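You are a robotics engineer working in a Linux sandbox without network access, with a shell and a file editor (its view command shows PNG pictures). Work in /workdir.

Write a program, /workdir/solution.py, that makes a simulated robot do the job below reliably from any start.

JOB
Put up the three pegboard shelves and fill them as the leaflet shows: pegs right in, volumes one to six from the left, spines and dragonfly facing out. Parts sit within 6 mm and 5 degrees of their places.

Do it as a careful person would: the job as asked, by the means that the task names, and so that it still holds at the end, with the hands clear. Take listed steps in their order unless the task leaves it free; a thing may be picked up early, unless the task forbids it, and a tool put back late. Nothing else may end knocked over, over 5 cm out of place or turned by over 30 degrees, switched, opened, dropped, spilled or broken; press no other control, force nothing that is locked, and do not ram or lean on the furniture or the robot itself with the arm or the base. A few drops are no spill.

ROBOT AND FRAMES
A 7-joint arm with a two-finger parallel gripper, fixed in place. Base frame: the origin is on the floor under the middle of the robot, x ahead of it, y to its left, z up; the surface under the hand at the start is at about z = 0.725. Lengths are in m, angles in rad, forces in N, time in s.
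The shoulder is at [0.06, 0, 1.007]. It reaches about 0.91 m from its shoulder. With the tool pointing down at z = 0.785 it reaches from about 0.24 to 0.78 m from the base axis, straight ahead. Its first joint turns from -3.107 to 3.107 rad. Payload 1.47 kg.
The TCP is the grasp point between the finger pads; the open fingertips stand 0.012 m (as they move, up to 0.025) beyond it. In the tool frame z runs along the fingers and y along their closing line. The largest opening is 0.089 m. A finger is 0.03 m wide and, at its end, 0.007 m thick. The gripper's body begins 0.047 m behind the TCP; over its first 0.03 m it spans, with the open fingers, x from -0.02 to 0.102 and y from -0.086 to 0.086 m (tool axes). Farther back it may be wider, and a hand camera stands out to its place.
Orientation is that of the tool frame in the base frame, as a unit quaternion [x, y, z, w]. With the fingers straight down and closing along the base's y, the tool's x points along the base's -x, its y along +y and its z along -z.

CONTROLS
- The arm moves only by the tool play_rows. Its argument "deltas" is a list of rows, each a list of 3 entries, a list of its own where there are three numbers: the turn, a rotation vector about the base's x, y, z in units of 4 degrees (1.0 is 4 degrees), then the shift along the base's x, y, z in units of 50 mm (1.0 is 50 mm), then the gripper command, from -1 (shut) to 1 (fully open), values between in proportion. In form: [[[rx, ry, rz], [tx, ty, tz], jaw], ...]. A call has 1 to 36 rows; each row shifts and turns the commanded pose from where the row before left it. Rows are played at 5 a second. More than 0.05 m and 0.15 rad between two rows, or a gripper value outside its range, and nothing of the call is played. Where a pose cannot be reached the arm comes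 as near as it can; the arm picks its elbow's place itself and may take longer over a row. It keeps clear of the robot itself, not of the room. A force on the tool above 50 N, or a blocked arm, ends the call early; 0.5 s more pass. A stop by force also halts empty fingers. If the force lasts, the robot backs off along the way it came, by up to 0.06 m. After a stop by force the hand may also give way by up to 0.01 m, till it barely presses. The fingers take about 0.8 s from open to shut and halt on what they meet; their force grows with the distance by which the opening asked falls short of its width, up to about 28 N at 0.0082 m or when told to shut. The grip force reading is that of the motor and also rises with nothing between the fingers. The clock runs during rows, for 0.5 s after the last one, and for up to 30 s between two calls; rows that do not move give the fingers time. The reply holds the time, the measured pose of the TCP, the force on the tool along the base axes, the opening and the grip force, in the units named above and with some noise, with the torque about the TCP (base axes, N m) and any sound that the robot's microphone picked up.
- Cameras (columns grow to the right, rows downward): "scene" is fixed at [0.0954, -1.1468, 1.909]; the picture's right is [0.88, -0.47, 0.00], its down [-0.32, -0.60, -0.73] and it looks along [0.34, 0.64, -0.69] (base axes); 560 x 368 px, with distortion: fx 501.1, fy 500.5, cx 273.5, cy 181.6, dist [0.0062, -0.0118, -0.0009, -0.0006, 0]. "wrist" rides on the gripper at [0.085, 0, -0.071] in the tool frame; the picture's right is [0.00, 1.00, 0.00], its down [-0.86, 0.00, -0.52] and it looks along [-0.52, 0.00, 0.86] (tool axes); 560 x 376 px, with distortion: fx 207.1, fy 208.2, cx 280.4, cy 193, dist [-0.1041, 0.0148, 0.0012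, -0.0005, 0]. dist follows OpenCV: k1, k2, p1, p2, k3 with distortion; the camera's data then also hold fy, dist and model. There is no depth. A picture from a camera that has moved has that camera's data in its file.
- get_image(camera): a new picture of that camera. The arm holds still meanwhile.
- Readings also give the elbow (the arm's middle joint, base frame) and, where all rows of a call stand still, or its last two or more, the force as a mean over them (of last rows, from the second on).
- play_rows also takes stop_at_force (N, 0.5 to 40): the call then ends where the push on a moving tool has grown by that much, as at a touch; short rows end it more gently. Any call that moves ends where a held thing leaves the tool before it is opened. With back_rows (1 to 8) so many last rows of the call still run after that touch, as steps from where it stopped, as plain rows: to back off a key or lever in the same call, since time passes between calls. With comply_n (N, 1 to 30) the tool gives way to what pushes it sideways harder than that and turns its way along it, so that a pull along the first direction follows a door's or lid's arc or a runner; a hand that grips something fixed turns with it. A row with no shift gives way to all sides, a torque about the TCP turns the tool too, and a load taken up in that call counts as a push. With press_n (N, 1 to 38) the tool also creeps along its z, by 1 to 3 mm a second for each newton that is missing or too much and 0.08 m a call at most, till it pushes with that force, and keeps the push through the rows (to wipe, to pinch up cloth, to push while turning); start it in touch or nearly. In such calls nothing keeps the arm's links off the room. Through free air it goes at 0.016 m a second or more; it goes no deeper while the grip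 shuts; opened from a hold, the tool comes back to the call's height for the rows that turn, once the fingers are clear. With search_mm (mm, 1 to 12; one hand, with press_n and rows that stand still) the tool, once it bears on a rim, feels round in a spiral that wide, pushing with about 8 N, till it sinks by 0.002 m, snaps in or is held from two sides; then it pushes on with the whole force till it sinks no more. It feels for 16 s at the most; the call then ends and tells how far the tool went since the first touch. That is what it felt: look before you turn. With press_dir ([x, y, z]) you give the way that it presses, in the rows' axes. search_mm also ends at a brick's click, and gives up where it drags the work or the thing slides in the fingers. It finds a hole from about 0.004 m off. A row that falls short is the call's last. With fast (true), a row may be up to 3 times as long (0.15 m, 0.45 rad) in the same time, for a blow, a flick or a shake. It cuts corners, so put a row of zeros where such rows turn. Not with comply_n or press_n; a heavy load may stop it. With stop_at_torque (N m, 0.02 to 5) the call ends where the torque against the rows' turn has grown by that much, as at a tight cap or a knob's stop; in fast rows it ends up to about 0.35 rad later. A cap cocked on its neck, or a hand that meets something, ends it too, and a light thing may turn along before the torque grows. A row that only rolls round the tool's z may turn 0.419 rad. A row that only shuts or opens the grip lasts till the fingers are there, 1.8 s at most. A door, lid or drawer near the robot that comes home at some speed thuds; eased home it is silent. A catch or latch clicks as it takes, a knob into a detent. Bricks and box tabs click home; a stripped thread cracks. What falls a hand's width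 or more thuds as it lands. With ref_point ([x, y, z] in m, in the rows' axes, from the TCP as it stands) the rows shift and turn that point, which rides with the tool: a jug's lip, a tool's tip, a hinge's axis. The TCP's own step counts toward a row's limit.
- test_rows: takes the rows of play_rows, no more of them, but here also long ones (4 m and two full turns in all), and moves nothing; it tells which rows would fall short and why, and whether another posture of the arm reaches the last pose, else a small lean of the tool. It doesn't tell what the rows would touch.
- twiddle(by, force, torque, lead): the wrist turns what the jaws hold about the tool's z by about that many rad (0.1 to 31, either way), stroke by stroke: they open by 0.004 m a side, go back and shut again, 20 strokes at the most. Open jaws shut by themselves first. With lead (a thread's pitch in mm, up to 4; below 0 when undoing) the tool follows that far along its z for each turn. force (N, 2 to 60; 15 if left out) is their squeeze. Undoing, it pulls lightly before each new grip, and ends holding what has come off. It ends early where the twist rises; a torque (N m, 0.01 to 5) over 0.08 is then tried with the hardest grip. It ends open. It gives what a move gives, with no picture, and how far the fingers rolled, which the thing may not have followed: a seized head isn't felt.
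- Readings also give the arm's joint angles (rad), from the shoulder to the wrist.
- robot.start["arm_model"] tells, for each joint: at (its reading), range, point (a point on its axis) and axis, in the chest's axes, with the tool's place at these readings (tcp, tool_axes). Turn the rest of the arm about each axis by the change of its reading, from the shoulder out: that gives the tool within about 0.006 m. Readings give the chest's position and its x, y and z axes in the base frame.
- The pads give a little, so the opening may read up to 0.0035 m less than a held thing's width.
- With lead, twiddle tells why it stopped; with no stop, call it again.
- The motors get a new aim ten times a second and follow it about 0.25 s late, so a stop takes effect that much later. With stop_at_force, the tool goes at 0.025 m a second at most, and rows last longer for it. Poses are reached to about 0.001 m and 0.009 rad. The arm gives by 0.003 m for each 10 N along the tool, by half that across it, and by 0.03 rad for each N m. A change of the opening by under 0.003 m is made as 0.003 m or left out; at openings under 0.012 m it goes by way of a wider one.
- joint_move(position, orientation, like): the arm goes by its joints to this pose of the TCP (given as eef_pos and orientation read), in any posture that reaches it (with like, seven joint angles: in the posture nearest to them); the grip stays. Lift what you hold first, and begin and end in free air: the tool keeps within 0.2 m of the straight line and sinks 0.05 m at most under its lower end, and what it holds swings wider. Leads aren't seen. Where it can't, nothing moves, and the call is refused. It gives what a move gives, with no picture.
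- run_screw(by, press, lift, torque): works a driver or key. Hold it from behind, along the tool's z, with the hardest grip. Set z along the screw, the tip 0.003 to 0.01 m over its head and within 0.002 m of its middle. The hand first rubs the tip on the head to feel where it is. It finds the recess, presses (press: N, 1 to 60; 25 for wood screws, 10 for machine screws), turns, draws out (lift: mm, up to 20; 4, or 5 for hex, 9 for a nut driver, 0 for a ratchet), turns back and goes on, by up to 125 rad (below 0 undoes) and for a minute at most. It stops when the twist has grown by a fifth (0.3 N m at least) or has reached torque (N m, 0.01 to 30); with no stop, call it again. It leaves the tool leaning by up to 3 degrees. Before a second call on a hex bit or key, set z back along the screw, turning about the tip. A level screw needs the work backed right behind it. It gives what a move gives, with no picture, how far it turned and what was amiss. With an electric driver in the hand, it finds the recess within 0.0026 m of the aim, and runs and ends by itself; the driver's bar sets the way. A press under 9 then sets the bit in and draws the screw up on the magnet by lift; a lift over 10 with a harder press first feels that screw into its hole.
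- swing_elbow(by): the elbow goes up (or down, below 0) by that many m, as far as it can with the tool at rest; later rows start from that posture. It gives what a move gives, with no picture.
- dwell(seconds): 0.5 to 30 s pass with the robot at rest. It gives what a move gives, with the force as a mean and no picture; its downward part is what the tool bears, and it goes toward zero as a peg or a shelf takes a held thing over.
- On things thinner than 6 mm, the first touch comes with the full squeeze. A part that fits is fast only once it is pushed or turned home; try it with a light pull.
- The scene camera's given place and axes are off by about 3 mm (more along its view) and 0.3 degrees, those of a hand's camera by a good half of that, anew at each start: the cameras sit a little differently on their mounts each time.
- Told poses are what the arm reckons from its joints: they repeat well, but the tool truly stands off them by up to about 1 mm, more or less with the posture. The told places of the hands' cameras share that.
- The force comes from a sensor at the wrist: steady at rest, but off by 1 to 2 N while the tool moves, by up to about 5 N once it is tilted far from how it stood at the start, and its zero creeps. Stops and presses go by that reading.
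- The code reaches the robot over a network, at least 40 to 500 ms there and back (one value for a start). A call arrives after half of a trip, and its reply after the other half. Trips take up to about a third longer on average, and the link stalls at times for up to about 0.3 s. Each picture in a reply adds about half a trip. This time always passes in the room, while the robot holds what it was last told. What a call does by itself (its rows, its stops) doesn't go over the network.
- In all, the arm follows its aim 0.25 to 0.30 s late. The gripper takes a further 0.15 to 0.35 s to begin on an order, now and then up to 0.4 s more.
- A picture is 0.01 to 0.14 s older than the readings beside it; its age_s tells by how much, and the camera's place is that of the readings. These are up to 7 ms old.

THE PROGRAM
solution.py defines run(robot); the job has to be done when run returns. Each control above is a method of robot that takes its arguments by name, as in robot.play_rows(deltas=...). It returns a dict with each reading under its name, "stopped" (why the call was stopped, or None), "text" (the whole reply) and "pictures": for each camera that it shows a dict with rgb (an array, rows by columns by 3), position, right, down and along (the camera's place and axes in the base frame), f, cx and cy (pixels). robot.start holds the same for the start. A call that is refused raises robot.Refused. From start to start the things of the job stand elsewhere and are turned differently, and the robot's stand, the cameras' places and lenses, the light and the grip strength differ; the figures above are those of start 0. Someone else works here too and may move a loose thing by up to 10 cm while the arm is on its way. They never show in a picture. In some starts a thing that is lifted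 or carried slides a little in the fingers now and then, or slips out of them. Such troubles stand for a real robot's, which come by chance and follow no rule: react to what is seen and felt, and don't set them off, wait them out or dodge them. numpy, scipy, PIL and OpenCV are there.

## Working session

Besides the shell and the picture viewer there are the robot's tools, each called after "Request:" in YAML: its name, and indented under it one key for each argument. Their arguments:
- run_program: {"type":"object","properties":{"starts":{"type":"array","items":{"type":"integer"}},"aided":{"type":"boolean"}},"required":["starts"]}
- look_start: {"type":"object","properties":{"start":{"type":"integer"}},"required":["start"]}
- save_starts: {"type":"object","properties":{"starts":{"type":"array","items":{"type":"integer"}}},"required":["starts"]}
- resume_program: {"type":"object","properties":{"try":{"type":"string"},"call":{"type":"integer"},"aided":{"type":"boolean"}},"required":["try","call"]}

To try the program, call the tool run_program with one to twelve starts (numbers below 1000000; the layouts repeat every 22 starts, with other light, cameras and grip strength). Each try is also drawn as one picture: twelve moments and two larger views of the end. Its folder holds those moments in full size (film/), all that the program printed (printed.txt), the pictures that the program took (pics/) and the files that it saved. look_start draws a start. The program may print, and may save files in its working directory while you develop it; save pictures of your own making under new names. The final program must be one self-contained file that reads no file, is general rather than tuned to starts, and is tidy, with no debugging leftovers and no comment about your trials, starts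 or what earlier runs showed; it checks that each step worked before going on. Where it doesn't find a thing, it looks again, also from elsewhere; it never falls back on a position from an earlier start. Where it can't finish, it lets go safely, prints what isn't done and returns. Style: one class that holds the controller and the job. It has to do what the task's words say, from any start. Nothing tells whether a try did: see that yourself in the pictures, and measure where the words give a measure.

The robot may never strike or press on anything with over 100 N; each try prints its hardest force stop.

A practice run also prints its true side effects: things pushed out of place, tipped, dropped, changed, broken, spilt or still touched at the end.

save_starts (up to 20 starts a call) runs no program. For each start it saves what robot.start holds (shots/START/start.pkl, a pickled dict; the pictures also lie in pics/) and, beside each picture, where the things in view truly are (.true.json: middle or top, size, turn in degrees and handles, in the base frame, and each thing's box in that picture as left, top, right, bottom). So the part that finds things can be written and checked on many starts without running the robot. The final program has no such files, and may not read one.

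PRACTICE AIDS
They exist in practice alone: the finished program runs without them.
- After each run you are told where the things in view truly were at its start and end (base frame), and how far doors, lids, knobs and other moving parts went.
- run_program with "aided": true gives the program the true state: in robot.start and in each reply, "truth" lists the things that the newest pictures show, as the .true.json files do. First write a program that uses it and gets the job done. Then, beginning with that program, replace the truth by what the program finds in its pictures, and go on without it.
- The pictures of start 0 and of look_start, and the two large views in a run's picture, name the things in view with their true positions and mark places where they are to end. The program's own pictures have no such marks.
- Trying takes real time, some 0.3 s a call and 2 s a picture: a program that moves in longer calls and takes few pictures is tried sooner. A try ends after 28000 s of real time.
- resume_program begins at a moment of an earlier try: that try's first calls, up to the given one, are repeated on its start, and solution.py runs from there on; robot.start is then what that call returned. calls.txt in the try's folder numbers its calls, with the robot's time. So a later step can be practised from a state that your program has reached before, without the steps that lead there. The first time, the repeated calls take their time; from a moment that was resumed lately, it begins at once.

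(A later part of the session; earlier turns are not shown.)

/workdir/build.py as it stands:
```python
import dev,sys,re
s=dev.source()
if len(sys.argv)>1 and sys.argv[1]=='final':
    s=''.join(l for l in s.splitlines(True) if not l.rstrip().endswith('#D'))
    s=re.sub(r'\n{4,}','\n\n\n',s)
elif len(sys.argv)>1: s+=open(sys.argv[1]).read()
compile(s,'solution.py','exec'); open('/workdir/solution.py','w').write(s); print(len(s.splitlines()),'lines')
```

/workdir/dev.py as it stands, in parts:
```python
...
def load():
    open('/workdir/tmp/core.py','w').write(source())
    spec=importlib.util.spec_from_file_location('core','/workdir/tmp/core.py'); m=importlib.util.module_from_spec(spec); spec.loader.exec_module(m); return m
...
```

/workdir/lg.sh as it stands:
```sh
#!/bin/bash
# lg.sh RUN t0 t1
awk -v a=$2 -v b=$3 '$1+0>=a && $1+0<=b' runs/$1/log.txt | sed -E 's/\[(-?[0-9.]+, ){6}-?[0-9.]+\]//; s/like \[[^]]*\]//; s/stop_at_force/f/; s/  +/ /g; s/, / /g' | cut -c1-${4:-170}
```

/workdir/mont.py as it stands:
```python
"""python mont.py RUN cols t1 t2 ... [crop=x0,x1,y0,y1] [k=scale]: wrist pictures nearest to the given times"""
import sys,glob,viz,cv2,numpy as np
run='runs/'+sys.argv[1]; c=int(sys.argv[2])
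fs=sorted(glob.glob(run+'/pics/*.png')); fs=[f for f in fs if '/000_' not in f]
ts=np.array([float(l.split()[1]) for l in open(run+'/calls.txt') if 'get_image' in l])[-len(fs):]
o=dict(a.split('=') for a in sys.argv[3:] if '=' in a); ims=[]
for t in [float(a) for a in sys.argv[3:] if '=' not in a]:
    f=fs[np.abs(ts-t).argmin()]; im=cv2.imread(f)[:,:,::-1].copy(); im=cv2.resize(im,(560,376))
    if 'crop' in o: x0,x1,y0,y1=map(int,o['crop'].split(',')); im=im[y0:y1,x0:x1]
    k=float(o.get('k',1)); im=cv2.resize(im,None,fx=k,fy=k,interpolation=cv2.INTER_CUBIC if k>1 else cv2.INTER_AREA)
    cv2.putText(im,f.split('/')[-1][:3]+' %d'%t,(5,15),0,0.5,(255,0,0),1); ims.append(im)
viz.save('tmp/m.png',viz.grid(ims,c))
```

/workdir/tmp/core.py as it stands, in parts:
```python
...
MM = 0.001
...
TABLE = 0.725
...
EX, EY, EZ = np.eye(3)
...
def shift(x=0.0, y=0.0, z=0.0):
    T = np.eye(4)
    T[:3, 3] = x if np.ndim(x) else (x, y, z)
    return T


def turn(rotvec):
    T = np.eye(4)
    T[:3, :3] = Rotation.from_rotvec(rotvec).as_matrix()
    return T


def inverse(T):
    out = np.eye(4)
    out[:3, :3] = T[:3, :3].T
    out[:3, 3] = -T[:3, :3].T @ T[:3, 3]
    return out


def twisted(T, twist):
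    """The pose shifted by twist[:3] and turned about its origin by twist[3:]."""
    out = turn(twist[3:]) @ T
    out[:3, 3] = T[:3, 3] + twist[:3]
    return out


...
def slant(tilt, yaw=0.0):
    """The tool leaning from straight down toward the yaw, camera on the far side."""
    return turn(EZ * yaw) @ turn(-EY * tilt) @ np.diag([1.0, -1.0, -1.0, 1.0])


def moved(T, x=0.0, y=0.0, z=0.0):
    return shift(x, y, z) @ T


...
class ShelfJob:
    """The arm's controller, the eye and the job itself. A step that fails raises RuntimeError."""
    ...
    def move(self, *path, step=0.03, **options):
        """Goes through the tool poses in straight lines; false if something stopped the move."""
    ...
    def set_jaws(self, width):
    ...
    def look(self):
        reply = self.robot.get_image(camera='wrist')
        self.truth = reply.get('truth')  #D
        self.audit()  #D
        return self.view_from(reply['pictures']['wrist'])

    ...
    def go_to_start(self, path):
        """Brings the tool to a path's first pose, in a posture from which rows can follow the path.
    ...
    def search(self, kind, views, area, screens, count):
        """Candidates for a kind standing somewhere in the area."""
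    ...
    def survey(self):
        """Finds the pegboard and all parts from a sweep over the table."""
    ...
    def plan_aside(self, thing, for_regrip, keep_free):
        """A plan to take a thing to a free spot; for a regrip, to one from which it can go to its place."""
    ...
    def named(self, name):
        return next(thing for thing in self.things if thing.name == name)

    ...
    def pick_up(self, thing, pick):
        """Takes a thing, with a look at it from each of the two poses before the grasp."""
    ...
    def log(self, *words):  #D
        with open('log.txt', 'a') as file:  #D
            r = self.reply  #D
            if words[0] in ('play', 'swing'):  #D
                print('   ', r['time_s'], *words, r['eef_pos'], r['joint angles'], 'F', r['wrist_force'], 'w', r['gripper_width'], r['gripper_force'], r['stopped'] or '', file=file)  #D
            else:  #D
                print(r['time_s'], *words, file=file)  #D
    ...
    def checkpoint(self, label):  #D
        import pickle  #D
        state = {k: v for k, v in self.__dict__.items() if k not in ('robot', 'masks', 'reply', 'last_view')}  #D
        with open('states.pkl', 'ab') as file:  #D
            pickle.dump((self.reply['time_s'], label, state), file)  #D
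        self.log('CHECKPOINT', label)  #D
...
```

```bash
cd /workdir
python -c "
import json
for t in json.load(open('shots/0/pics/000_scene.true.json'))['things'][8:11]: print(t)
"; ls runs/016_start14/pics | tail -4; python mont.py 016_start15 3 205 209 212 k=0.6; ./lg.sh 016_start15 196 236 130 | grep -v -E 'play' | cut -c1-150; grep found runs/016_start15/log.txt | grep plant
```

```text
{'name': 'short walnut board', 'centre': [0.54, -0.295, 0.783], 'size': [0.15, 0.105, 0.016], 'yaw': 0.0, 'tilt': 90, 'foot_top_z': [0.731, 0.836], 'box': [244, 214, 292, 259]}
{'name': 'blue pocket volume', 'centre': [0.635, 0.259, 0.79], 'size': [0.022, 0.09, 0.13], 'yaw': -91.0, 'tilt': 0, 'foot_top_z': [0.725, 0.855], 'box': [207, 106, 233, 128]}
{'name': 'green pocket volume', 'centre': [0.75, 0.36, 0.79], 'size': [0.022, 0.09, 0.13], 'yaw': -71.0, 'tilt': 0, 'foot_top_z': [0.725, 0.855], 'box': [226, 83, 248, 122]}
884_scene.json
884_scene.png
886_wrist.json
886_wrist.png
199.4 CHECKPOINT peg 1
199.4 plan peg 1 ({'plant'} 14.1 0 False)
199.4 CHECKPOINT aside plant
199.4 aside plant set() 3.5 [ 0.467 -0.64 ] 0 False
 204.2 swing off 0.52 [0.4296 0.0598 0.9344] F [0.3 0.1 0.0] w 0.0357 0.0 
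205.6 refit plant [-3. 2. 0. 0. 0. 0.] 0.38 24 [0.06 0.07] truth oak p [127.1 -7.3 -19. ] yaw 0 tilt 90
208.9 refit plant [ 4.2 -0.4 0. 0. 0. 0. ] 0.21 74 [0.03 0.04] truth oak p [122.9 -6.9 -19. ] yaw 0 tilt 90
208.9 ERROR the plant is not where it was ['clear_way' 'set_aside' 'pick_up'] [0.428 0.061 0.819]
217.4 CHECKPOINT peg 1
217.4 plan peg 1 (set() 4.0 0 False)
 220.7 swing off 0.11 [0.5514 0.0685 0.879] F [1.3 -0.6 -0.2] w 0.0605 0.1 
 222.4 swing off 0.17 [0.5334 0.0583 0.9129] F [1.6 -1.0 0.2] w 0.0605 0.0 
223.9 refit peg 1 [-0.5 0.9 0. 0. 0. 0.3] 0.54 58 [0.05 0.03 0.06] truth oak p [-0.1 -1. 0. ] yaw 0 tilt 90
226.9 refit peg 1 [ 0.2 -0.1 0. 0. 0. -0.2] 0.63 103 [0.04 0.02 0.04] truth oak p [-0.3 -0.9 0. ] yaw 0 tilt 90
234.1 ERROR the fingers met something at the peg 1 ['pick_up'] [0.533 0.059 0.913]
67.5 found plant [0.4259 0.0633 0.765 ] 0.0 0.46
```

View /workdir/tmp/m.png

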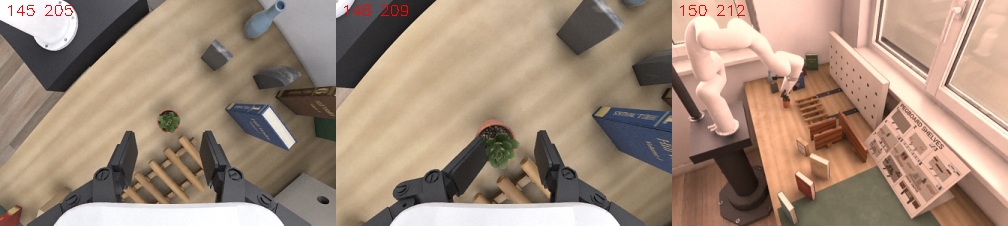

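```bash
cd /workdir && cat > tmp/exp_drag.py <<'EOF'


def run(robot):
    np.set_printoptions(suppress=True, linewidth=200, precision=4)
    job = ShelfJob(robot)
    job.survey()
    book = job.named('volume 5')
    def tell(label):
        job.look()
        t = [t for t in job.truth if 'teal' in t['name']][0]
        job.log('TELL', label, t['centre'], t['yaw'], t['tilt'], {k: v for k, v in t.items() if k not in ('centre', 'yaw', 'tilt', 'box', 'name', 'size')}, job.T[:3, 3], job.force)
        return t
    plan = job.plan_aside(book, False, ())
    job.pick_up(book, plan.pick)
    T = shift(0.38, -0.5, TABLE + 0.065 + 0.01) @ turn(EZ * -0.9) @ turn(EX * 0.45)
    at = T @ inverse(book.grip)
    job.go_to_start([moved(at, z=0.12), at])
    job.move(at)
    job.held = None; book.T = None
    job.set_jaws(0.0889)
    job.move(moved(at, z=0.14))
    t = tell('dropped')
    def down(t, yaw_off=0.0):
        c = np.array(t['centre'])
        return shift(c[0], c[1], TABLE + 0.022) @ slant(0, np.arctan2(c[1], c[0]) + yaw_off)
    for width, force, way in ((0.06, 6, (0.06, 0, 0)), (0.06, 12, (-0.06, 0, 0)), (0.06, 8, (0, 0.06, 0.5)), (0.0, 8, (0, -0.06, -0.5))):
        job.set_jaws(width)
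        tip = np.interp(width * 1000, (0, 22, 44, 66, 89), (25, 24.2, 22, 18, 12)) * MM
        at = moved(down(t), z=tip)
        job.go_to_start([moved(at, z=0.08), at])
        job.move(moved(at, z=0.008))
        job.move(moved(at, z=-0.012), step=0.001, stop_at_force=force)
        tell('pressed')
        job.move(twisted(job.T, np.array([way[0], way[1], 0, 0, 0, way[2]])), step=0.01)
        t = tell('dragged %s %s %s' % (width, force, way))
        job.move(moved(job.T, z=0.08))
    job.checkpoint('flat')
EOF
python build.py tmp/exp_drag.py
```

```text
1632 lines
```

Request:
run_program:
  starts: [0]
  aided: true

```text
start 0: the program ran to its end; ended at 136 s after 91 calls; force stops 0; side effects: none; picture: runs/017_start0/film.png
truly, at the start (base frame, m): oak peg middle [0.55, 0.108, 0.746], turned -90.0 degrees; oak peg middle [0.55, 0.062, 0.746], turned -90.0 degrees; short walnut board middle [0.54, -0.225, 0.783], turned 0.0 degrees; oak peg middle [0.55, 0.012, 0.746], turned -90.0 degrees; oak peg middle [0.55, -0.038, 0.746], turned -90.0 degrees; long walnut board middle [0.66, -0.33, 0.783], turned -90.0 degrees; oak peg middle [0.55, -0.088, 0.746], turned -90.0 degrees; oak peg middle [0.55, -0.142, 0.746], turned -90.0 degrees; short walnut board middle [0.54, -0.295, 0.783], turned 0.0 degrees; blue pocket volume middle [0.635, 0.259, 0.79], turned -91.0 degrees; green pocket volume middle [0.75, 0.36, 0.79], turned -71.0 degrees; red pocket volume middle [0.597, 0.164, 0.79], turned -87.0 degrees; cream pocket volume middle [0.568, 0.312, 0.79], turned -102.0 degrees; teal pocket volume middle [0.545, 0.208, 0.79], turned -88.0 degrees; brown pocket volume middle [0.625, 0.412, 0.79], turned -99.0 degrees;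 small black bookend middle [0.467, 0.432, 0.765], turned -43.0 degrees
truly, at the end (base frame, m): oak peg middle [0.55, 0.108, 0.746], turned -90.0 degrees; oak peg middle [0.55, 0.062, 0.746], turned -90.0 degrees; short walnut board middle [0.54, -0.225, 0.783], turned 0.0 degrees; oak peg middle [0.55, 0.012, 0.746], turned -90.0 degrees; oak peg middle [0.55, -0.038, 0.746], turned -90.0 degrees; long walnut board middle [0.66, -0.33, 0.783], turned -90.0 degrees; oak peg middle [0.55, -0.088, 0.746], turned -90.0 degrees; oak peg middle [0.55, -0.142, 0.746], turned -90.0 degrees; short walnut board middle [0.54, -0.295, 0.783], turned 0.0 degrees; blue pocket volume middle [0.635, 0.259, 0.79], turned -91.0 degrees; green pocket volume middle [0.75, 0.36, 0.79], turned -71.0 degrees; red pocket volume middle [0.597, 0.164, 0.79], turned -87.0 degrees; cream pocket volume middle [0.568, 0.312, 0.79], turned -102.0 degrees; teal pocket volume middle [0.286, -0.527, 0.736], turned 90.0 degrees; brown pocket volume middle [0.625, 0.412, 0.79], turned -99.0 degrees; small black bookend middle [0.467, 0.432, 0.765], turned -43.0 degrees
```

```bash
cd /workdir && r=$(ls -d runs/* | tail -1); grep TELL $r/log.txt | sed -E 's/  +/ /g' | cut -c1-200; tail -n 8 $r/log.txt | sed -E 's/\[(-?[0-9.]+, ){6}-?[0-9.]+\]//' | cut -c1-150
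```

```text
92.5 TELL dropped [0.329, -0.526, 0.736] 38.0 90 {'foot_top_z': [0.725, 0.747]} [ 0.34 -0.4805 0.9805] [ 0.3 0.9 -0.7]
99.5 TELL pressed [0.329, -0.526, 0.736] -139.0 90 {'foot_top_z': [0.725, 0.747]} [ 0.329 -0.5248 0.7677] [-1. 0.1 0.9]
101.5 TELL dragged 0.06 6 (0.06, 0, 0) [0.341, -0.525, 0.736] 73.0 90 {'foot_top_z': [0.725, 0.747]} [ 0.3896 -0.5249 0.768 ] [-0.4 0.1 -0.3]
109.0 TELL pressed [0.342, -0.526, 0.736] 115.0 90 {'foot_top_z': [0.725, 0.747]} [ 0.341 -0.5254 0.768 ] [-0.6 1.3 1.9]
111.0 TELL dragged 0.06 12 (-0.06, 0, 0) [0.286, -0.526, 0.736] -32.0 90 {'foot_top_z': [0.725, 0.747]} [ 0.2812 -0.5254 0.7678] [ 1.2 -0.7 2.4]
117.6 TELL pressed [0.286, -0.526, 0.736] -12.0 90 {'foot_top_z': [0.725, 0.747]} [ 0.2863 -0.5261 0.7677] [-0.4 -0.1 0.3]
121.4 TELL dragged 0.06 8 (0, 0.06, 0.5) [0.286, -0.526, 0.736] -54.0 90 {'foot_top_z': [0.725, 0.747]} [ 0.2861 -0.4659 0.768 ] [-0.3 -0.1 0.4]
130.6 TELL pressed [0.286, -0.526, 0.736] -75.0 90 {'foot_top_z': [0.725, 0.747]} [ 0.2856 -0.5259 0.7709] [-0.2 -0.4 0. ]
134.5 TELL dragged 0.0 8 (0, -0.06, -0.5) [0.286, -0.527, 0.736] 102.0 90 {'foot_top_z': [0.725, 0.747]} [ 0.2851 -0.5861 0.7711] [-0.4 0.4 0. ]
    125.9 play 4 {} [0.2863, -0.5265, 0.8523]  F [0.0, 0.0, -0.1] w 0.0 22.7 
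    127.2 play 3 {} [0.2854, -0.5264, 0.7799]  F [0.0, -0.4, -0.1] w 0.0 22.9 
    130.6 play 20 {'stop_at_force': 8} [0.2856, -0.5259, 0.7709]  F [-0.2, -0.4, 0.0] w 0.0 22.6 stopped in row 14: the force on the tool changed by a
130.6 TELL pressed [0.286, -0.526, 0.736] -75.0 90 {'foot_top_z': [0.725, 0.747]} [ 0.2856 -0.5259  0.7709] [-0.2 -0.4  0. ]
    134.5 play 15 {} [0.2851, -0.5861, 0.7711]  F [-0.4, 0.4, 0.0] w 0.0 22.4 
134.5 TELL dragged 0.0 8 (0, -0.06, -0.5) [0.286, -0.527, 0.736] 102.0 90 {'foot_top_z': [0.725, 0.747]} [ 0.2851 -0.5861  0.7711] [-0.4  0.4  0. ]
    135.9 play 3 {} [0.2851, -0.5855, 0.8514]  F [-0.6, -0.6, -0.3] w 0.0 22.9 
135.9 CHECKPOINT flat
```

```bash
cd /workdir; cat runs/016_start14/pics/886_wrist.json | cut -c1-600; echo; cat > mk_grips.py <<'EOF'
import glob,re,pickle,ast,numpy as np,sys
from dev import *
def states(run):
    S=[]
    with open(f'{run}/states.pkl','rb') as f:
        while True:
            try: S.append(pickle.load(f))
            except EOFError: return S
def pictures(run):
    L=[l.split() for l in open(run+'/calls.txt') if 'get_image' in l]
    fs=sorted((f for f in glob.glob(run+'/pics/*.png') if '/000_' not in f),key=lambda f:int(f.split('/')[-1].split('_')[0]))
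    assert len(L)==len(fs),(run,len(L),len(fs))
    return np.array([float(l[1]) for l in L]),fs
if __name__=='__main__':
  out=[]
  for run in sorted(glob.glob('runs/01[256]_start*')):
    S=states(run); ts,fs=pictures(run); w=0; n=0; last=None
    for l in open(run+'/log.txt'):
        m=re.search(r' w ([0-9.]+) ',l)
        if m and l.startswith('  '): w=float(m.group(1))
        if ' released ' in l or 'ERROR' in l: n=0
        m=re.match(r'([0-9.]+) grip (.*?) truth (.....) \[(.*?)\] yaw (\S+) tilt (\S+) (\[\[.*)',l)
        if not m: continue
        t=float(m.group(1)); st=[s for s in S if s[0]<=t][-1][2]; name=m.group(2)
        kind=[x.kind for x in st['things'] if x.name==name][0]
        off=np.array(m.group(4).split(),float)
        ok=np.linalg.norm(off)<45 and m.group(3).strip()[:3] in {'peg':['oak'],'book':['blu','gre','red','cre','tea','bro'],'bookend':['sma'],'short board':['sho'],'long board':['lon'],'frame':['dra'],'vase':['blu'],'plant':['lit']}[kind]
        k=np.searchsorted(ts,t-0.05)
        out.append(dict(run=run,t=t,file=fs[min(k,len(fs)-1)],name=name,kind=kind,width=w,grip=np.vstack([ast.literal_eval(m.group(7)),[0,0,0,1]]),mount=st['mount'],cast=st['cast'],off=off if ok else None,tilt=float(m.group(6)),stage=n,lag=ts[min(k,len(fs)-1)]-t)); n+=1
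  pickle.dump(out,open('tmp/grips.pkl','wb'))
  print(len(out),sum(o['off'] is not None for o in out),np.percentile([o['lag'] for o in out],[0,50,100]))
EOF
python mk_grips.py
```

```text
{"position": [0.546, -0.0863, 1.5696], "right": [0.113, -0.9795, 0.1665], "down": [-0.3255, -0.1949, -0.9253], "along": [0.9387, 0.0504, -0.3408], "f": 207.1, "cx": 280.4, "cy": 193.0, "fy": 208.2, "dist": [-0.1041, 0.0148, 0.0012, -0.0005, 0], "model": "radial", "age_s": 0.123}

696 604 [0.  0.2 0.5]
```

```bash
cd /workdir && wc -l src/*.py && cat src/a_head.py
```

```text
  368 src/a_head.py
  325 src/b_init.py
  196 src/c_vision.py
  132 src/d_search.py
  100 src/e_survey.py
  207 src/f_plan.py
  219 src/g_handle.py
   35 src/y_dev.py
    5 src/z_tail.py
 1587 total
"""Puts up three pegboard shelves and fills them as the leaflet shows.

Everything is found with the wrist camera by fitting edge models of the parts.
Motions are planned against a world of boxes, and each step is checked by eye
or by touch before the next one begins.

A pose is a 4x4 matrix. A box is a pose whose last row holds its half sizes.
A part's own frame lies at its middle and matches the pegboard's frame when
the part is in its place: x into the pegboard, y to the left, z up.
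"""
import itertools
from types import SimpleNamespace as Record

import cv2
import numpy as np
from scipy.optimize import linear_sum_assignment
from scipy.spatial.transform import Rotation

MM = 0.001
DEG = np.pi / 180
TABLE = 0.725
CELL = 0.002
OPENING = 0.0889
CRUISE = 0.93
LEVER = 0.3
SAG = 2 * DEG
WRIST = 0.275
EASY_REACH = 0.665
FULL_REACH = 0.72
ARM_MARGIN = 0.008
EX, EY, EZ = np.eye(3)


def unit(v):
    return v / (np.linalg.norm(v, axis=-1, keepdims=True) + 1e-12)


def shift(x=0.0, y=0.0, z=0.0):
    T = np.eye(4)
    T[:3, 3] = x if np.ndim(x) else (x, y, z)
    return T


def turn(rotvec):
    T = np.eye(4)
    T[:3, :3] = Rotation.from_rotvec(rotvec).as_matrix()
    return T


def inverse(T):
    out = np.eye(4)
    out[:3, :3] = T[:3, :3].T
    out[:3, 3] = -T[:3, :3].T @ T[:3, 3]
    return out


def twisted(T, twist):
    """The pose shifted by twist[:3] and turned about its origin by twist[3:]."""
    out = turn(twist[3:]) @ T
    out[:3, 3] = T[:3, 3] + twist[:3]
    return out


def twist_between(A, B):
    return np.r_[B[:3, 3] - A[:3, 3], Rotation.from_matrix(B[:3, :3] @ A[:3, :3].T).as_rotvec()]


def carried(T, points):
    return points @ T[:3, :3].T + T[:3, 3]


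def heading(T):
    return np.arctan2(T[1, 0], T[0, 0])


def slant(tilt, yaw=0.0):
    """The tool leaning from straight down toward the yaw, camera on the far side."""
    return turn(EZ * yaw) @ turn(-EY * tilt) @ np.diag([1.0, -1.0, -1.0, 1.0])


def moved(T, x=0.0, y=0.0, z=0.0):
    return shift(x, y, z) @ T


def raised(T, height):
    """The pose, lifted to the height if it is lower."""
    return moved(T, z=max(0.0, height - T[2, 3]))


def boxes_mm(*spans):
    """Boxes from rows of x0, x1, y0, y1, z0, z1 in mm."""
    spans = np.array(spans, float).reshape(-1, 3, 2) * MM
    out = np.tile(np.eye(4), (len(spans), 1, 1))
    out[:, :3, 3] = spans.mean(2)
    out[:, 3, :3] = np.abs(np.diff(spans)[..., 0]) / 2
    return out


def posed(T, boxes):
    """The boxes carried to a pose, or to each of a stack of poses."""
    T = T[..., None, :, :]
    out = np.empty(np.broadcast_shapes(T.shape, boxes.shape))
    out[..., :3, :] = T[..., :3, :3] @ boxes[..., :3, :]
    out[..., :3, 3] += T[..., :3, 3]
    out[..., 3, :] = boxes[..., 3, :]
    return out


def corners(box):
    return carried(box, np.array(list(itertools.product((-1, 1), repeat=3))) * box[3, :3])


def box_gaps(first, second, far=0.05):
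    """For each box of second, its least distance from the boxes of first, up to far."""
    first = first.reshape(-1, 4, 4)
    offset = np.einsum('bji,abj->abi', second[:, :3, :3], first[:, None, :3, 3] - second[:, :3, 3])
    rough = np.linalg.norm(np.maximum(np.abs(offset) - second[:, 3, :3], 0), axis=2)
    a, b = np.nonzero(rough - np.linalg.norm(first[:, 3, :3], axis=1)[:, None] < far)
    t, ha, hb = offset[a, b], first[a, 3, :3], second[b, 3, :3]
    R = second[b, :3, :3].transpose(0, 2, 1) @ first[a, :3, :3]
    A = np.abs(R)
    along_b = np.abs(t) - hb - np.einsum('nij,nj->ni', A, ha)
    along_a = np.abs(np.einsum('nij,ni->nj', R, t)) - ha - np.einsum('nij,ni->nj', A, hb)
    u, v = [1, 2, 0], [2, 0, 1]
    across = (np.abs(t[:, v, None] * R[:, u] - t[:, u, None] * R[:, v])
              - hb[:, u, None] * A[:, v] - hb[:, v, None] * A[:, u]
              - ha[:, None, u] * A[:, :, v] - ha[:, None, v] * A[:, :, u])
    gap = np.where(A < 0.9999, across / np.sqrt(np.maximum(1 - R * R, 1e-6)), -1).max((1, 2), initial=-1)
    for along in (along_a, along_b):
        apart = np.linalg.norm(np.maximum(along, 0), axis=1)
        gap = np.maximum(gap, np.where(apart > 0, apart, along.max(1, initial=-1)))
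    out = np.full(len(second), far)
    np.minimum.at(out, b, gap)
    return out


def hidden(eye, points, boxes):
    """Which of the points lie behind one of the boxes as seen from the eye."""
    origin = np.einsum('bji,bj->bi', boxes[:, :3, :3], eye - boxes[:, :3, 3])[:, None]
    ray = (points - eye) @ boxes[:, :3, :3] + 1e-12
    reach = boxes[:, None, 3, :3] / np.abs(ray)
    enter, leave = (-origin / ray - reach).max(2), (-origin / ray + reach).min(2)
    return ((enter < leave) & (enter < 0.99) & (enter > 0)).any(0)


def edge(a, b, n1, n2, smooth=False, step=6.0):
    """Samples of an edge given in mm: point, direction, two face normals, smoothness."""
    a, b = np.array(a, float), np.array(b, float)
    count = max(1, int(round(np.linalg.norm(b - a) / step)))
    points = a + (np.arange(count)[:, None] + 0.5) / count * (b - a)
    return np.c_[points * MM, np.tile(np.r_[unit(b - a), n1, n2, smooth], (count, 1))]


def outline(points, normal, step=6.0):
    """Edge samples of a closed figure drawn on a face."""
    return np.vstack([edge(a, b, normal, normal, step=step) for a, b in zip(points, np.roll(points, -1, 0))])


def prism(profile, depth, step=6.0):
    """Edge samples of a profile (y, z; anticlockwise) drawn out along x."""
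    ring = np.c_[np.zeros(len(profile)), profile]
    following = np.roll(ring, -1, 0)
    normals = unit(np.cross(following - ring, EX))
    end, parts = EX * depth / 2, []
    for a, b, n, before in zip(ring, following, normals, np.roll(normals, 1, 0)):
        parts.append(edge(a - end, a + end, n, before, n @ before > 0.9, step))
        parts += [edge(a + side * end, b + side * end, n, side * EX, step=step) for side in (-1, 1)]
    return np.vstack(parts)


def cuboid(x, y, z, step=6.0):
    return prism(np.array([(-y, -z), (y, -z), (y, z), (-y, z)]) / 2, x, step)


def lathe(profile, sides=24, step=4.0):
    """Edge samples of a profile (radius, z; from the foot up) turned about z."""
    profile = np.array(profile, float)
    slopes = unit(np.diff(profile, axis=0))
    half, parts = np.pi / sides, []

    def at(angle, radius, z):
        return np.array([radius * np.cos(angle), radius * np.sin(angle), z])

    for angle, k in itertools.product(np.arange(sides) * 2 * half, range(1, len(slopes))):
        (dr0, dz0), (dr, dz) = slopes[k - 1], slopes[k]
        parts.append(edge(at(angle - half, *profile[k]), at(angle + half, *profile[k]),
                          at(angle, dz0, -dr0), at(angle, dz, -dr), dr0 * dr + dz0 * dz > 0.7, 20))
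        if abs(dz) > 0.1:
            parts.append(edge(at(angle, *profile[k]), at(angle, *profile[k + 1]),
                              at(angle - half, dz, -dr), at(angle + half, dz, -dr), True, step))
    return np.vstack(parts)


def circle(radius, count):
    angles = np.arange(count) * 2 * np.pi / count
    return radius * np.c_[np.cos(angles), np.sin(angles)]


def grid_mm(xs, ys, zs):
    return np.array(list(itertools.product(xs, ys, zs)), float) * MM


def part_kind(size, edges, patches, top=None, yaws=(0,), slack=(6, 5), rest=None, height=None, **more):
    """A kind of part, given in mm and degrees.

    patches: surface points and their normal, by name, for colour checks.
    top: height, length and width of the rectangle that it shows from above.
    yaws, slack: the turns to try at a spot, and the range of the fit from each.
    rest, height: its attitude and the height of its middle as it is handed out.
    """
    x, y, z = np.array(size) / 2
    return Record(half=np.array([x, y, z]) * MM, box=boxes_mm((-x, x, -y, y, -z, z)), edges=edges, patches=patches,
                  top=top and np.array(top) * MM, yaws=np.array(yaws) * DEG, slack=(slack[0] * MM, slack[1] * DEG),
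                  rest=np.eye(4) if rest is None else rest, height=(height or z) * MM, **more)


def board_kind(length, groove):
    notch = [(-11, -8), (-6, -3), (6, -3), (11, -8)]
    profile = [(y + dy, z) for y in (-groove, groove) for dy, z in notch]
    profile += [(length / 2, -8), (length / 2, 8), (-length / 2, 8), (-length / 2, -8)]
    return part_kind((105, length, 16), prism(np.array(profile, float), 105, 8),
                     {'body': (grid_mm([-52], range(-60, 61, 15), [2]), -EX)}, top=(111, length, 16), yaws=(0, 180),
                     slack=(6, 2), rest=turn(-EZ * np.pi / 2) @ turn(EY * np.pi / 2), height=58.5, groove=groove * MM)


QUARTER = np.linspace(0, np.pi / 2, 15)
CORE = grid_mm((-6, 0, 6), (-6, 0, 6), [0])
KINDS = {
    'peg': part_kind(
        (147, 19, 19), lathe([(0, -73.5), (7.3, -73.5), (9.5, -70), (9.5, 70), (7.3, 73.5), (0, 73.5)],
                             step=8)[:, [2, 0, 1, 5, 3, 4, 8, 6, 7, 11, 9, 10, 12]],
        {'body': (grid_mm(range(-60, 61, 15), [0], [0]), None)}, top=(21, 147, 19), slack=(6, 3), height=21),
    'short board': board_kind(150, 40),
    'long board': board_kind(290, 120),
    'book': part_kind(
        (90, 22, 130),
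        np.vstack([cuboid(90, 22, 130, 8),
                   outline([(-42.5, -9, 63), (43, -9, 63), (43, 9, 63), (-42.5, 9, 63)], EZ, 4)]),
        {'body': (grid_mm(range(-35, 36, 10), (-3, 3), [63]), EZ),
         'left': (grid_mm((-35, -20, 20, 35), [11], (-20, 0, 45, 55)), EY),
         'right': (grid_mm((-35, -20, 20, 35), [-11], (-20, 0, 45, 55)), -EY),
         'spine': (grid_mm([-45], (-4, 0, 4), range(-30, 56, 8)), -EX),
         'pages': (grid_mm([43], (-4, 0, 4), range(-30, 56, 8)), EX)}, top=(128, 86, 19)),
    'bookend': part_kind(
        (48, 40, 80), prism(np.vstack([(-20, -40), np.c_[40 * np.cos(QUARTER) - 20, 80 * np.sin(QUARTER) - 40]]), 48, 5),
        {'body': (np.vstack([CORE * 2 - (0, 0.002, z) for z in (0, 0.02)]), None)},
        yaws=range(0, 360, 30), slack=(14, 17)),
    'frame': part_kind(
        (22, 68, 88),
        np.vstack([cuboid(22, 68, 88, 5),
                   outline([(-11, -27.5, -37.5), (-11, 27.5, -37.5), (-11, 27.5, 37.5), (-11, -27.5, 37.5)], -EX)]),
        {'body': (grid_mm((-4, 4), range(-24, 25, 12), [44]), EZ),
         'picture': (grid_mm([-11], (-18, -10, 10, 18), (-20, -10, 26, 30)), -EX),
         'back': (grid_mm([11], (-18, -10, 10, 18), (-20, -10, 26, 30)), EX)}, top=(88, 68, 22), yaws=(90, 270)),
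    'vase': part_kind(
        (46, 46, 95), lathe([(0, -47.5), (16.5, -47.5), (22.7, -34), (23, -10), (10.7, 22), (10.7, 43), (11.5, 47),
                             (8, 47.5), (0, 0)]),
        {'body': (np.vstack([CORE * 2 - (0, 0, z) for z in (0.01, 0.025)]), None)}, slack=(16, 0)),
    'plant': part_kind(
        (49, 49, 80), lathe([(0, -40), (18.5, -40), (24.7, 10), (0, 10)]),
        {'body': (CORE * 2 - (0, 0, 0.025), None), 'leaves': (CORE + (0, 0, 0.028), None)}, slack=(16, 0)),
}


def grasp(point, tilt, yaw, width, cost, final=False):
    """A way to hold a part: the tool's pose in its frame. Final ones also serve to put it in its place."""
    return Record(T=shift(np.array(point) * MM) @ slant(tilt * DEG, yaw * DEG), width=width * MM, cost=cost, final=final)


def lead(tilt):
    """How far, in mm, a finger's foremost corner stands ahead of the TCP."""
    return 24 * np.sin(tilt * DEG) + 15.5 * np.cos(tilt * DEG)


def ahead(distance, yaw, z):
    return distance * np.cos(yaw * DEG), distance * np.sin(yaw * DEG), z


def board_grasps(offsets):
    """Holds by the front edge, with the fingers on the two faces."""
    return [Record(T=shift(-0.0385, y * MM) @ turn(EZ * yaw * DEG) @ turn(EY * np.pi / 2) @ turn(EZ * roll * DEG),
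                   width=0.016, cost=abs(yaw) / 40 + abs(y) / 30, final=True)
            for y in offsets for yaw in (0, 15, -15, 30, -30) for roll in (90, -90)]


GRASPS = {
    'peg': [grasp((-17, 0, 13), tilt, 0, 19, abs(tilt - 48) / 15, True) for tilt in (40, 48, 56)],
    'short board': board_grasps([0]),
    'long board': board_grasps([0, -20, 20, -40, 40]),
    'book': [grasp((-17 - lead(tilt), 0, 46), tilt, 0, 22, abs(tilt - 25) / 40, True) for tilt in (5, 18, 30, 45, 58)]
            + [grasp(ahead(x, yaw, z), tilt, yaw, 22, abs(x) / 60 + abs(tilt) / 80 + (z > 60) * 2)
               for x, z, tilts in ((-28, 48, (-30, -15, 0, 15, 30, 45)), (0, 50, (-30, -15, 0, 15, 30)),
                                   (24, 48, (-20, 0, 20)), (-20, 74, (0, 15, 30)), (10, 74, (-15, 0, 15)))
               for tilt in tilts for yaw in (0, 180)],
    'bookend': [grasp((-12, -1, 4), tilt, 0, 38, abs(tilt - 60) / 30, True) for tilt in (48, 60, 72)]
               + [grasp((lead(tilt) + 8, -1, 2), tilt, 180, 38, abs(tilt - 76) / 30, True) for tilt in (64, 76)]
               + [grasp(np.add(ahead(-tilt / 7, yaw, 14 - abs(tilt) / 7), (0, -4, 0)), tilt, yaw, 48, abs(tilt) / 80)
                  for tilt in (-25, 0, 20, 40, 58, 74) for yaw in (90, 270)]
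               + [grasp(ahead(-6, yaw, 10), tilt, yaw, 37, 1.5) for tilt in (-25, 0, 20, 36) for yaw in (0, 180)],
    'frame': [grasp((-5, 0, 16), tilt, 0, 68, abs(tilt - 52) / 30, True) for tilt in (52, 62)]
             + [grasp(ahead(x, yaw, 28), tilt, yaw, width, abs(tilt) / 80 + abs(x) / 40)
                for tilt in (-25, 0, 18, 32, 46)
                for yaw, width, x in ((0, 68, 0), (180, 68, 0), (90, 22, 0), (270, 22, 0), (90, 22, -24), (270, 22, -24))],
    'vase': [grasp((-4, 0, z), tilt, 0, 22, cost, tilt > 30)
             for tilt, z, cost in ((50, 46, 0), (60, 42, 0.3), (72, 38, 0.8), (38, 48, 0.3), (20, 48, 0.3), (0, 45, 0.5))],
    'plant': [grasp((-5, 0, z), tilt, 0, 48, cost, tilt > 30)
              for tilt, z, cost in ((55, -2, 0), (65, -2, 0.3), (42, 0, 0.3), (25, 4, 1), (5, 6, 2))],
}
# How far, in degrees, the closing fingers may turn a part that cannot be taken square.
TWISTS = {'book': (0, 12, -12, 24, -24), 'bookend': (0, 14, -14), 'frame': (0, 12, -12)}
# How far a part is set down short of its place when the fingers have no room there.
PROUD = {'book': 0.032, 'bookend': 0.041}
# Where, in turn, a peg's tip feels for its hole: to the left and up.
PECKS = np.vstack([(0, 0), circle(2.6, 4)[[3, 1, 0, 2]], circle(5, 10)]) * MM
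# Turns about its own z that leave a part looking the same.
SYMMETRY = {'peg': 2, 'short board': 2, 'long board': 2, 'vase': 18, 'plant': 18}
COVERS = np.log([(45, 65, 125), (50, 95, 62), (145, 45, 45), (205, 195, 165), (35, 115, 115), (95, 62, 45)])

# The leaflet, step by step: name, kind, place of the middle in the pegboard's frame (mm), turn (degrees).
LEAFLET = (
    [(f'peg {k + 1}', 'peg', (-37.5, y, z), 0)
     for k, (y, z) in enumerate(((280, 165), (200, 165), (120, 85), (-120, 85), (-200, 245), (-280, 245)))]
    + [('long board', 'long board', (-53.5, 0, 97.5), 0), ('left board', 'short board', (-53.5, 240, 177.5), 0),
       ('right board', 'short board', (-53.5, -240, 257.5), 0), ('left bookend', 'bookend', (-53, 90, 145.5), 0)]
    + [(f'volume {k + 1}', 'book', (-53, 58 - 23.2 * k, 170.5), 0) for k in range(6)]
    + [('right bookend', 'bookend', (-53, -90, 145.5), 180), ('plant', 'plant', (-53.5, -240, 305.5), 0),
       ('frame', 'frame', (-38, 270, 229.5), 0), ('vase', 'vase', (-58.4, 200, 233), 0)])

HOLE_ROWS = 85 + 80 * np.arange(3)
HOLE_COLUMNS = 80 * np.arange(8) - 280
PEGBOARD_EDGES = np.vstack([outline(np.c_[np.zeros(12), circle(10.2, 12) + (y, z)], -EX)
                            for y in HOLE_COLUMNS for z in HOLE_ROWS])

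# The fixed surroundings in the pegboard's frame: the pegboard, its two feet, the wall to its left
# with the window sill, the wall behind it, and the leaflet's easel.
FURNITURE = np.concatenate([
    boxes_mm((0, 40, -320, 320, 0, 331), (-206, 0, 94, 136, 0, 8), (-206, 0, -136, -94, 0, 8),
             (-1500, 400, 494, 700, 0, 1200), (-1500, -375, 412, 500, 135, 195), (130, 400, -1200, 500, 0, 1200)),
    posed(shift(-0.125, 0, 0) @ turn(EY * 37 * DEG), boxes_mm((0, 120, -820, -315, 0, 330)))])
# The room that parts may take up before they have been seen.
CLUTTER = boxes_mm((-620, 100, -600, 490, 0, 135))
# What holds a peg or a board as it is handed out, in the part's frame.
HOLDERS = {'peg': boxes_mm((-47, -33, -27, 27, -21, -4), (33, 47, -27, 27, -21, -4)),
           'short board': boxes_mm((24, 58.5, -17, 17, -21, 21)), 'long board': boxes_mm((24, 58.5, -80, 80, -21, 21))}
# Flat areas that have not the table's colour: the mat, and the floor beyond the table's front edge.
NOT_TABLE = boxes_mm((-620, 130, -1200, -508, 0, 3), (-1500, -612, -1200, 500, -2, 1))

# The robot's own stand, shoulder and post, and its links as (joint that carries it, joint at its origin,
# joint axes that are its y and z, extent).
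OWN_BASE = boxes_mm((-200, 190, -170, 170, 0, 745), (-30, 150, -90, 90, 745, 930), (-150, -65, 125, 215, 745, 1800))
ARM_LINKS = [(3, 3, 3, 4, (-60, 60, -100, 100, -60, 60)), (4, 4, 5, 4, (-52, 52, -52, 52, -330, -130)),
             (4, 4, 5, 4, (-48, 48, -92, 92, -130, 48)), (5, 4, 5, 6, (-122, 45, -48, 48, -70, 45))]
HAND_MARGINS = np.array([1.5, 1.5, 2] * 2 + [4] * 8) * MM
CAMERA = np.array([0.085, 0, -0.071])


def hand_boxes(width):
    """The gripper in the tool frame at an opening: six finger boxes, then its body, then the camera."""
    w = width / MM / 2
    tip = np.interp(2 * w, (0, 22, 44, 66, 89), (25, 24.2, 22, 18, 12))
    wide = np.interp(2 * w, (0, 22, 44, 89), (50, 60, 70, 86))
    fingers = [span for s in (-1, 1) for span in (
        (-15.5, 15.5, s * w, s * (w + 7.5), tip - 12, tip),
        (-15.5, 15.5, s * w, s * (w + 13), tip - 42, tip - 12),
        (-12, 12, s * (w + 1), s * (w + 20), -50, tip - 42))]
    return boxes_mm(*fingers, (-9, 9, -wide + 10, wide - 10, -60, -42), (-9, 9, -wide, wide, -88, -55),
                    (-25, 25, -50, 50, -70, -47), (-37, 37, -50, 50, -155, -70), (-60, -37, -18, 18, -122, -84),
                    (-42, 42, -56, 42, -235, -155), (35, 90, -12, 12, -132, -95), (76, 107, -22, 22, -102, -66))
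```

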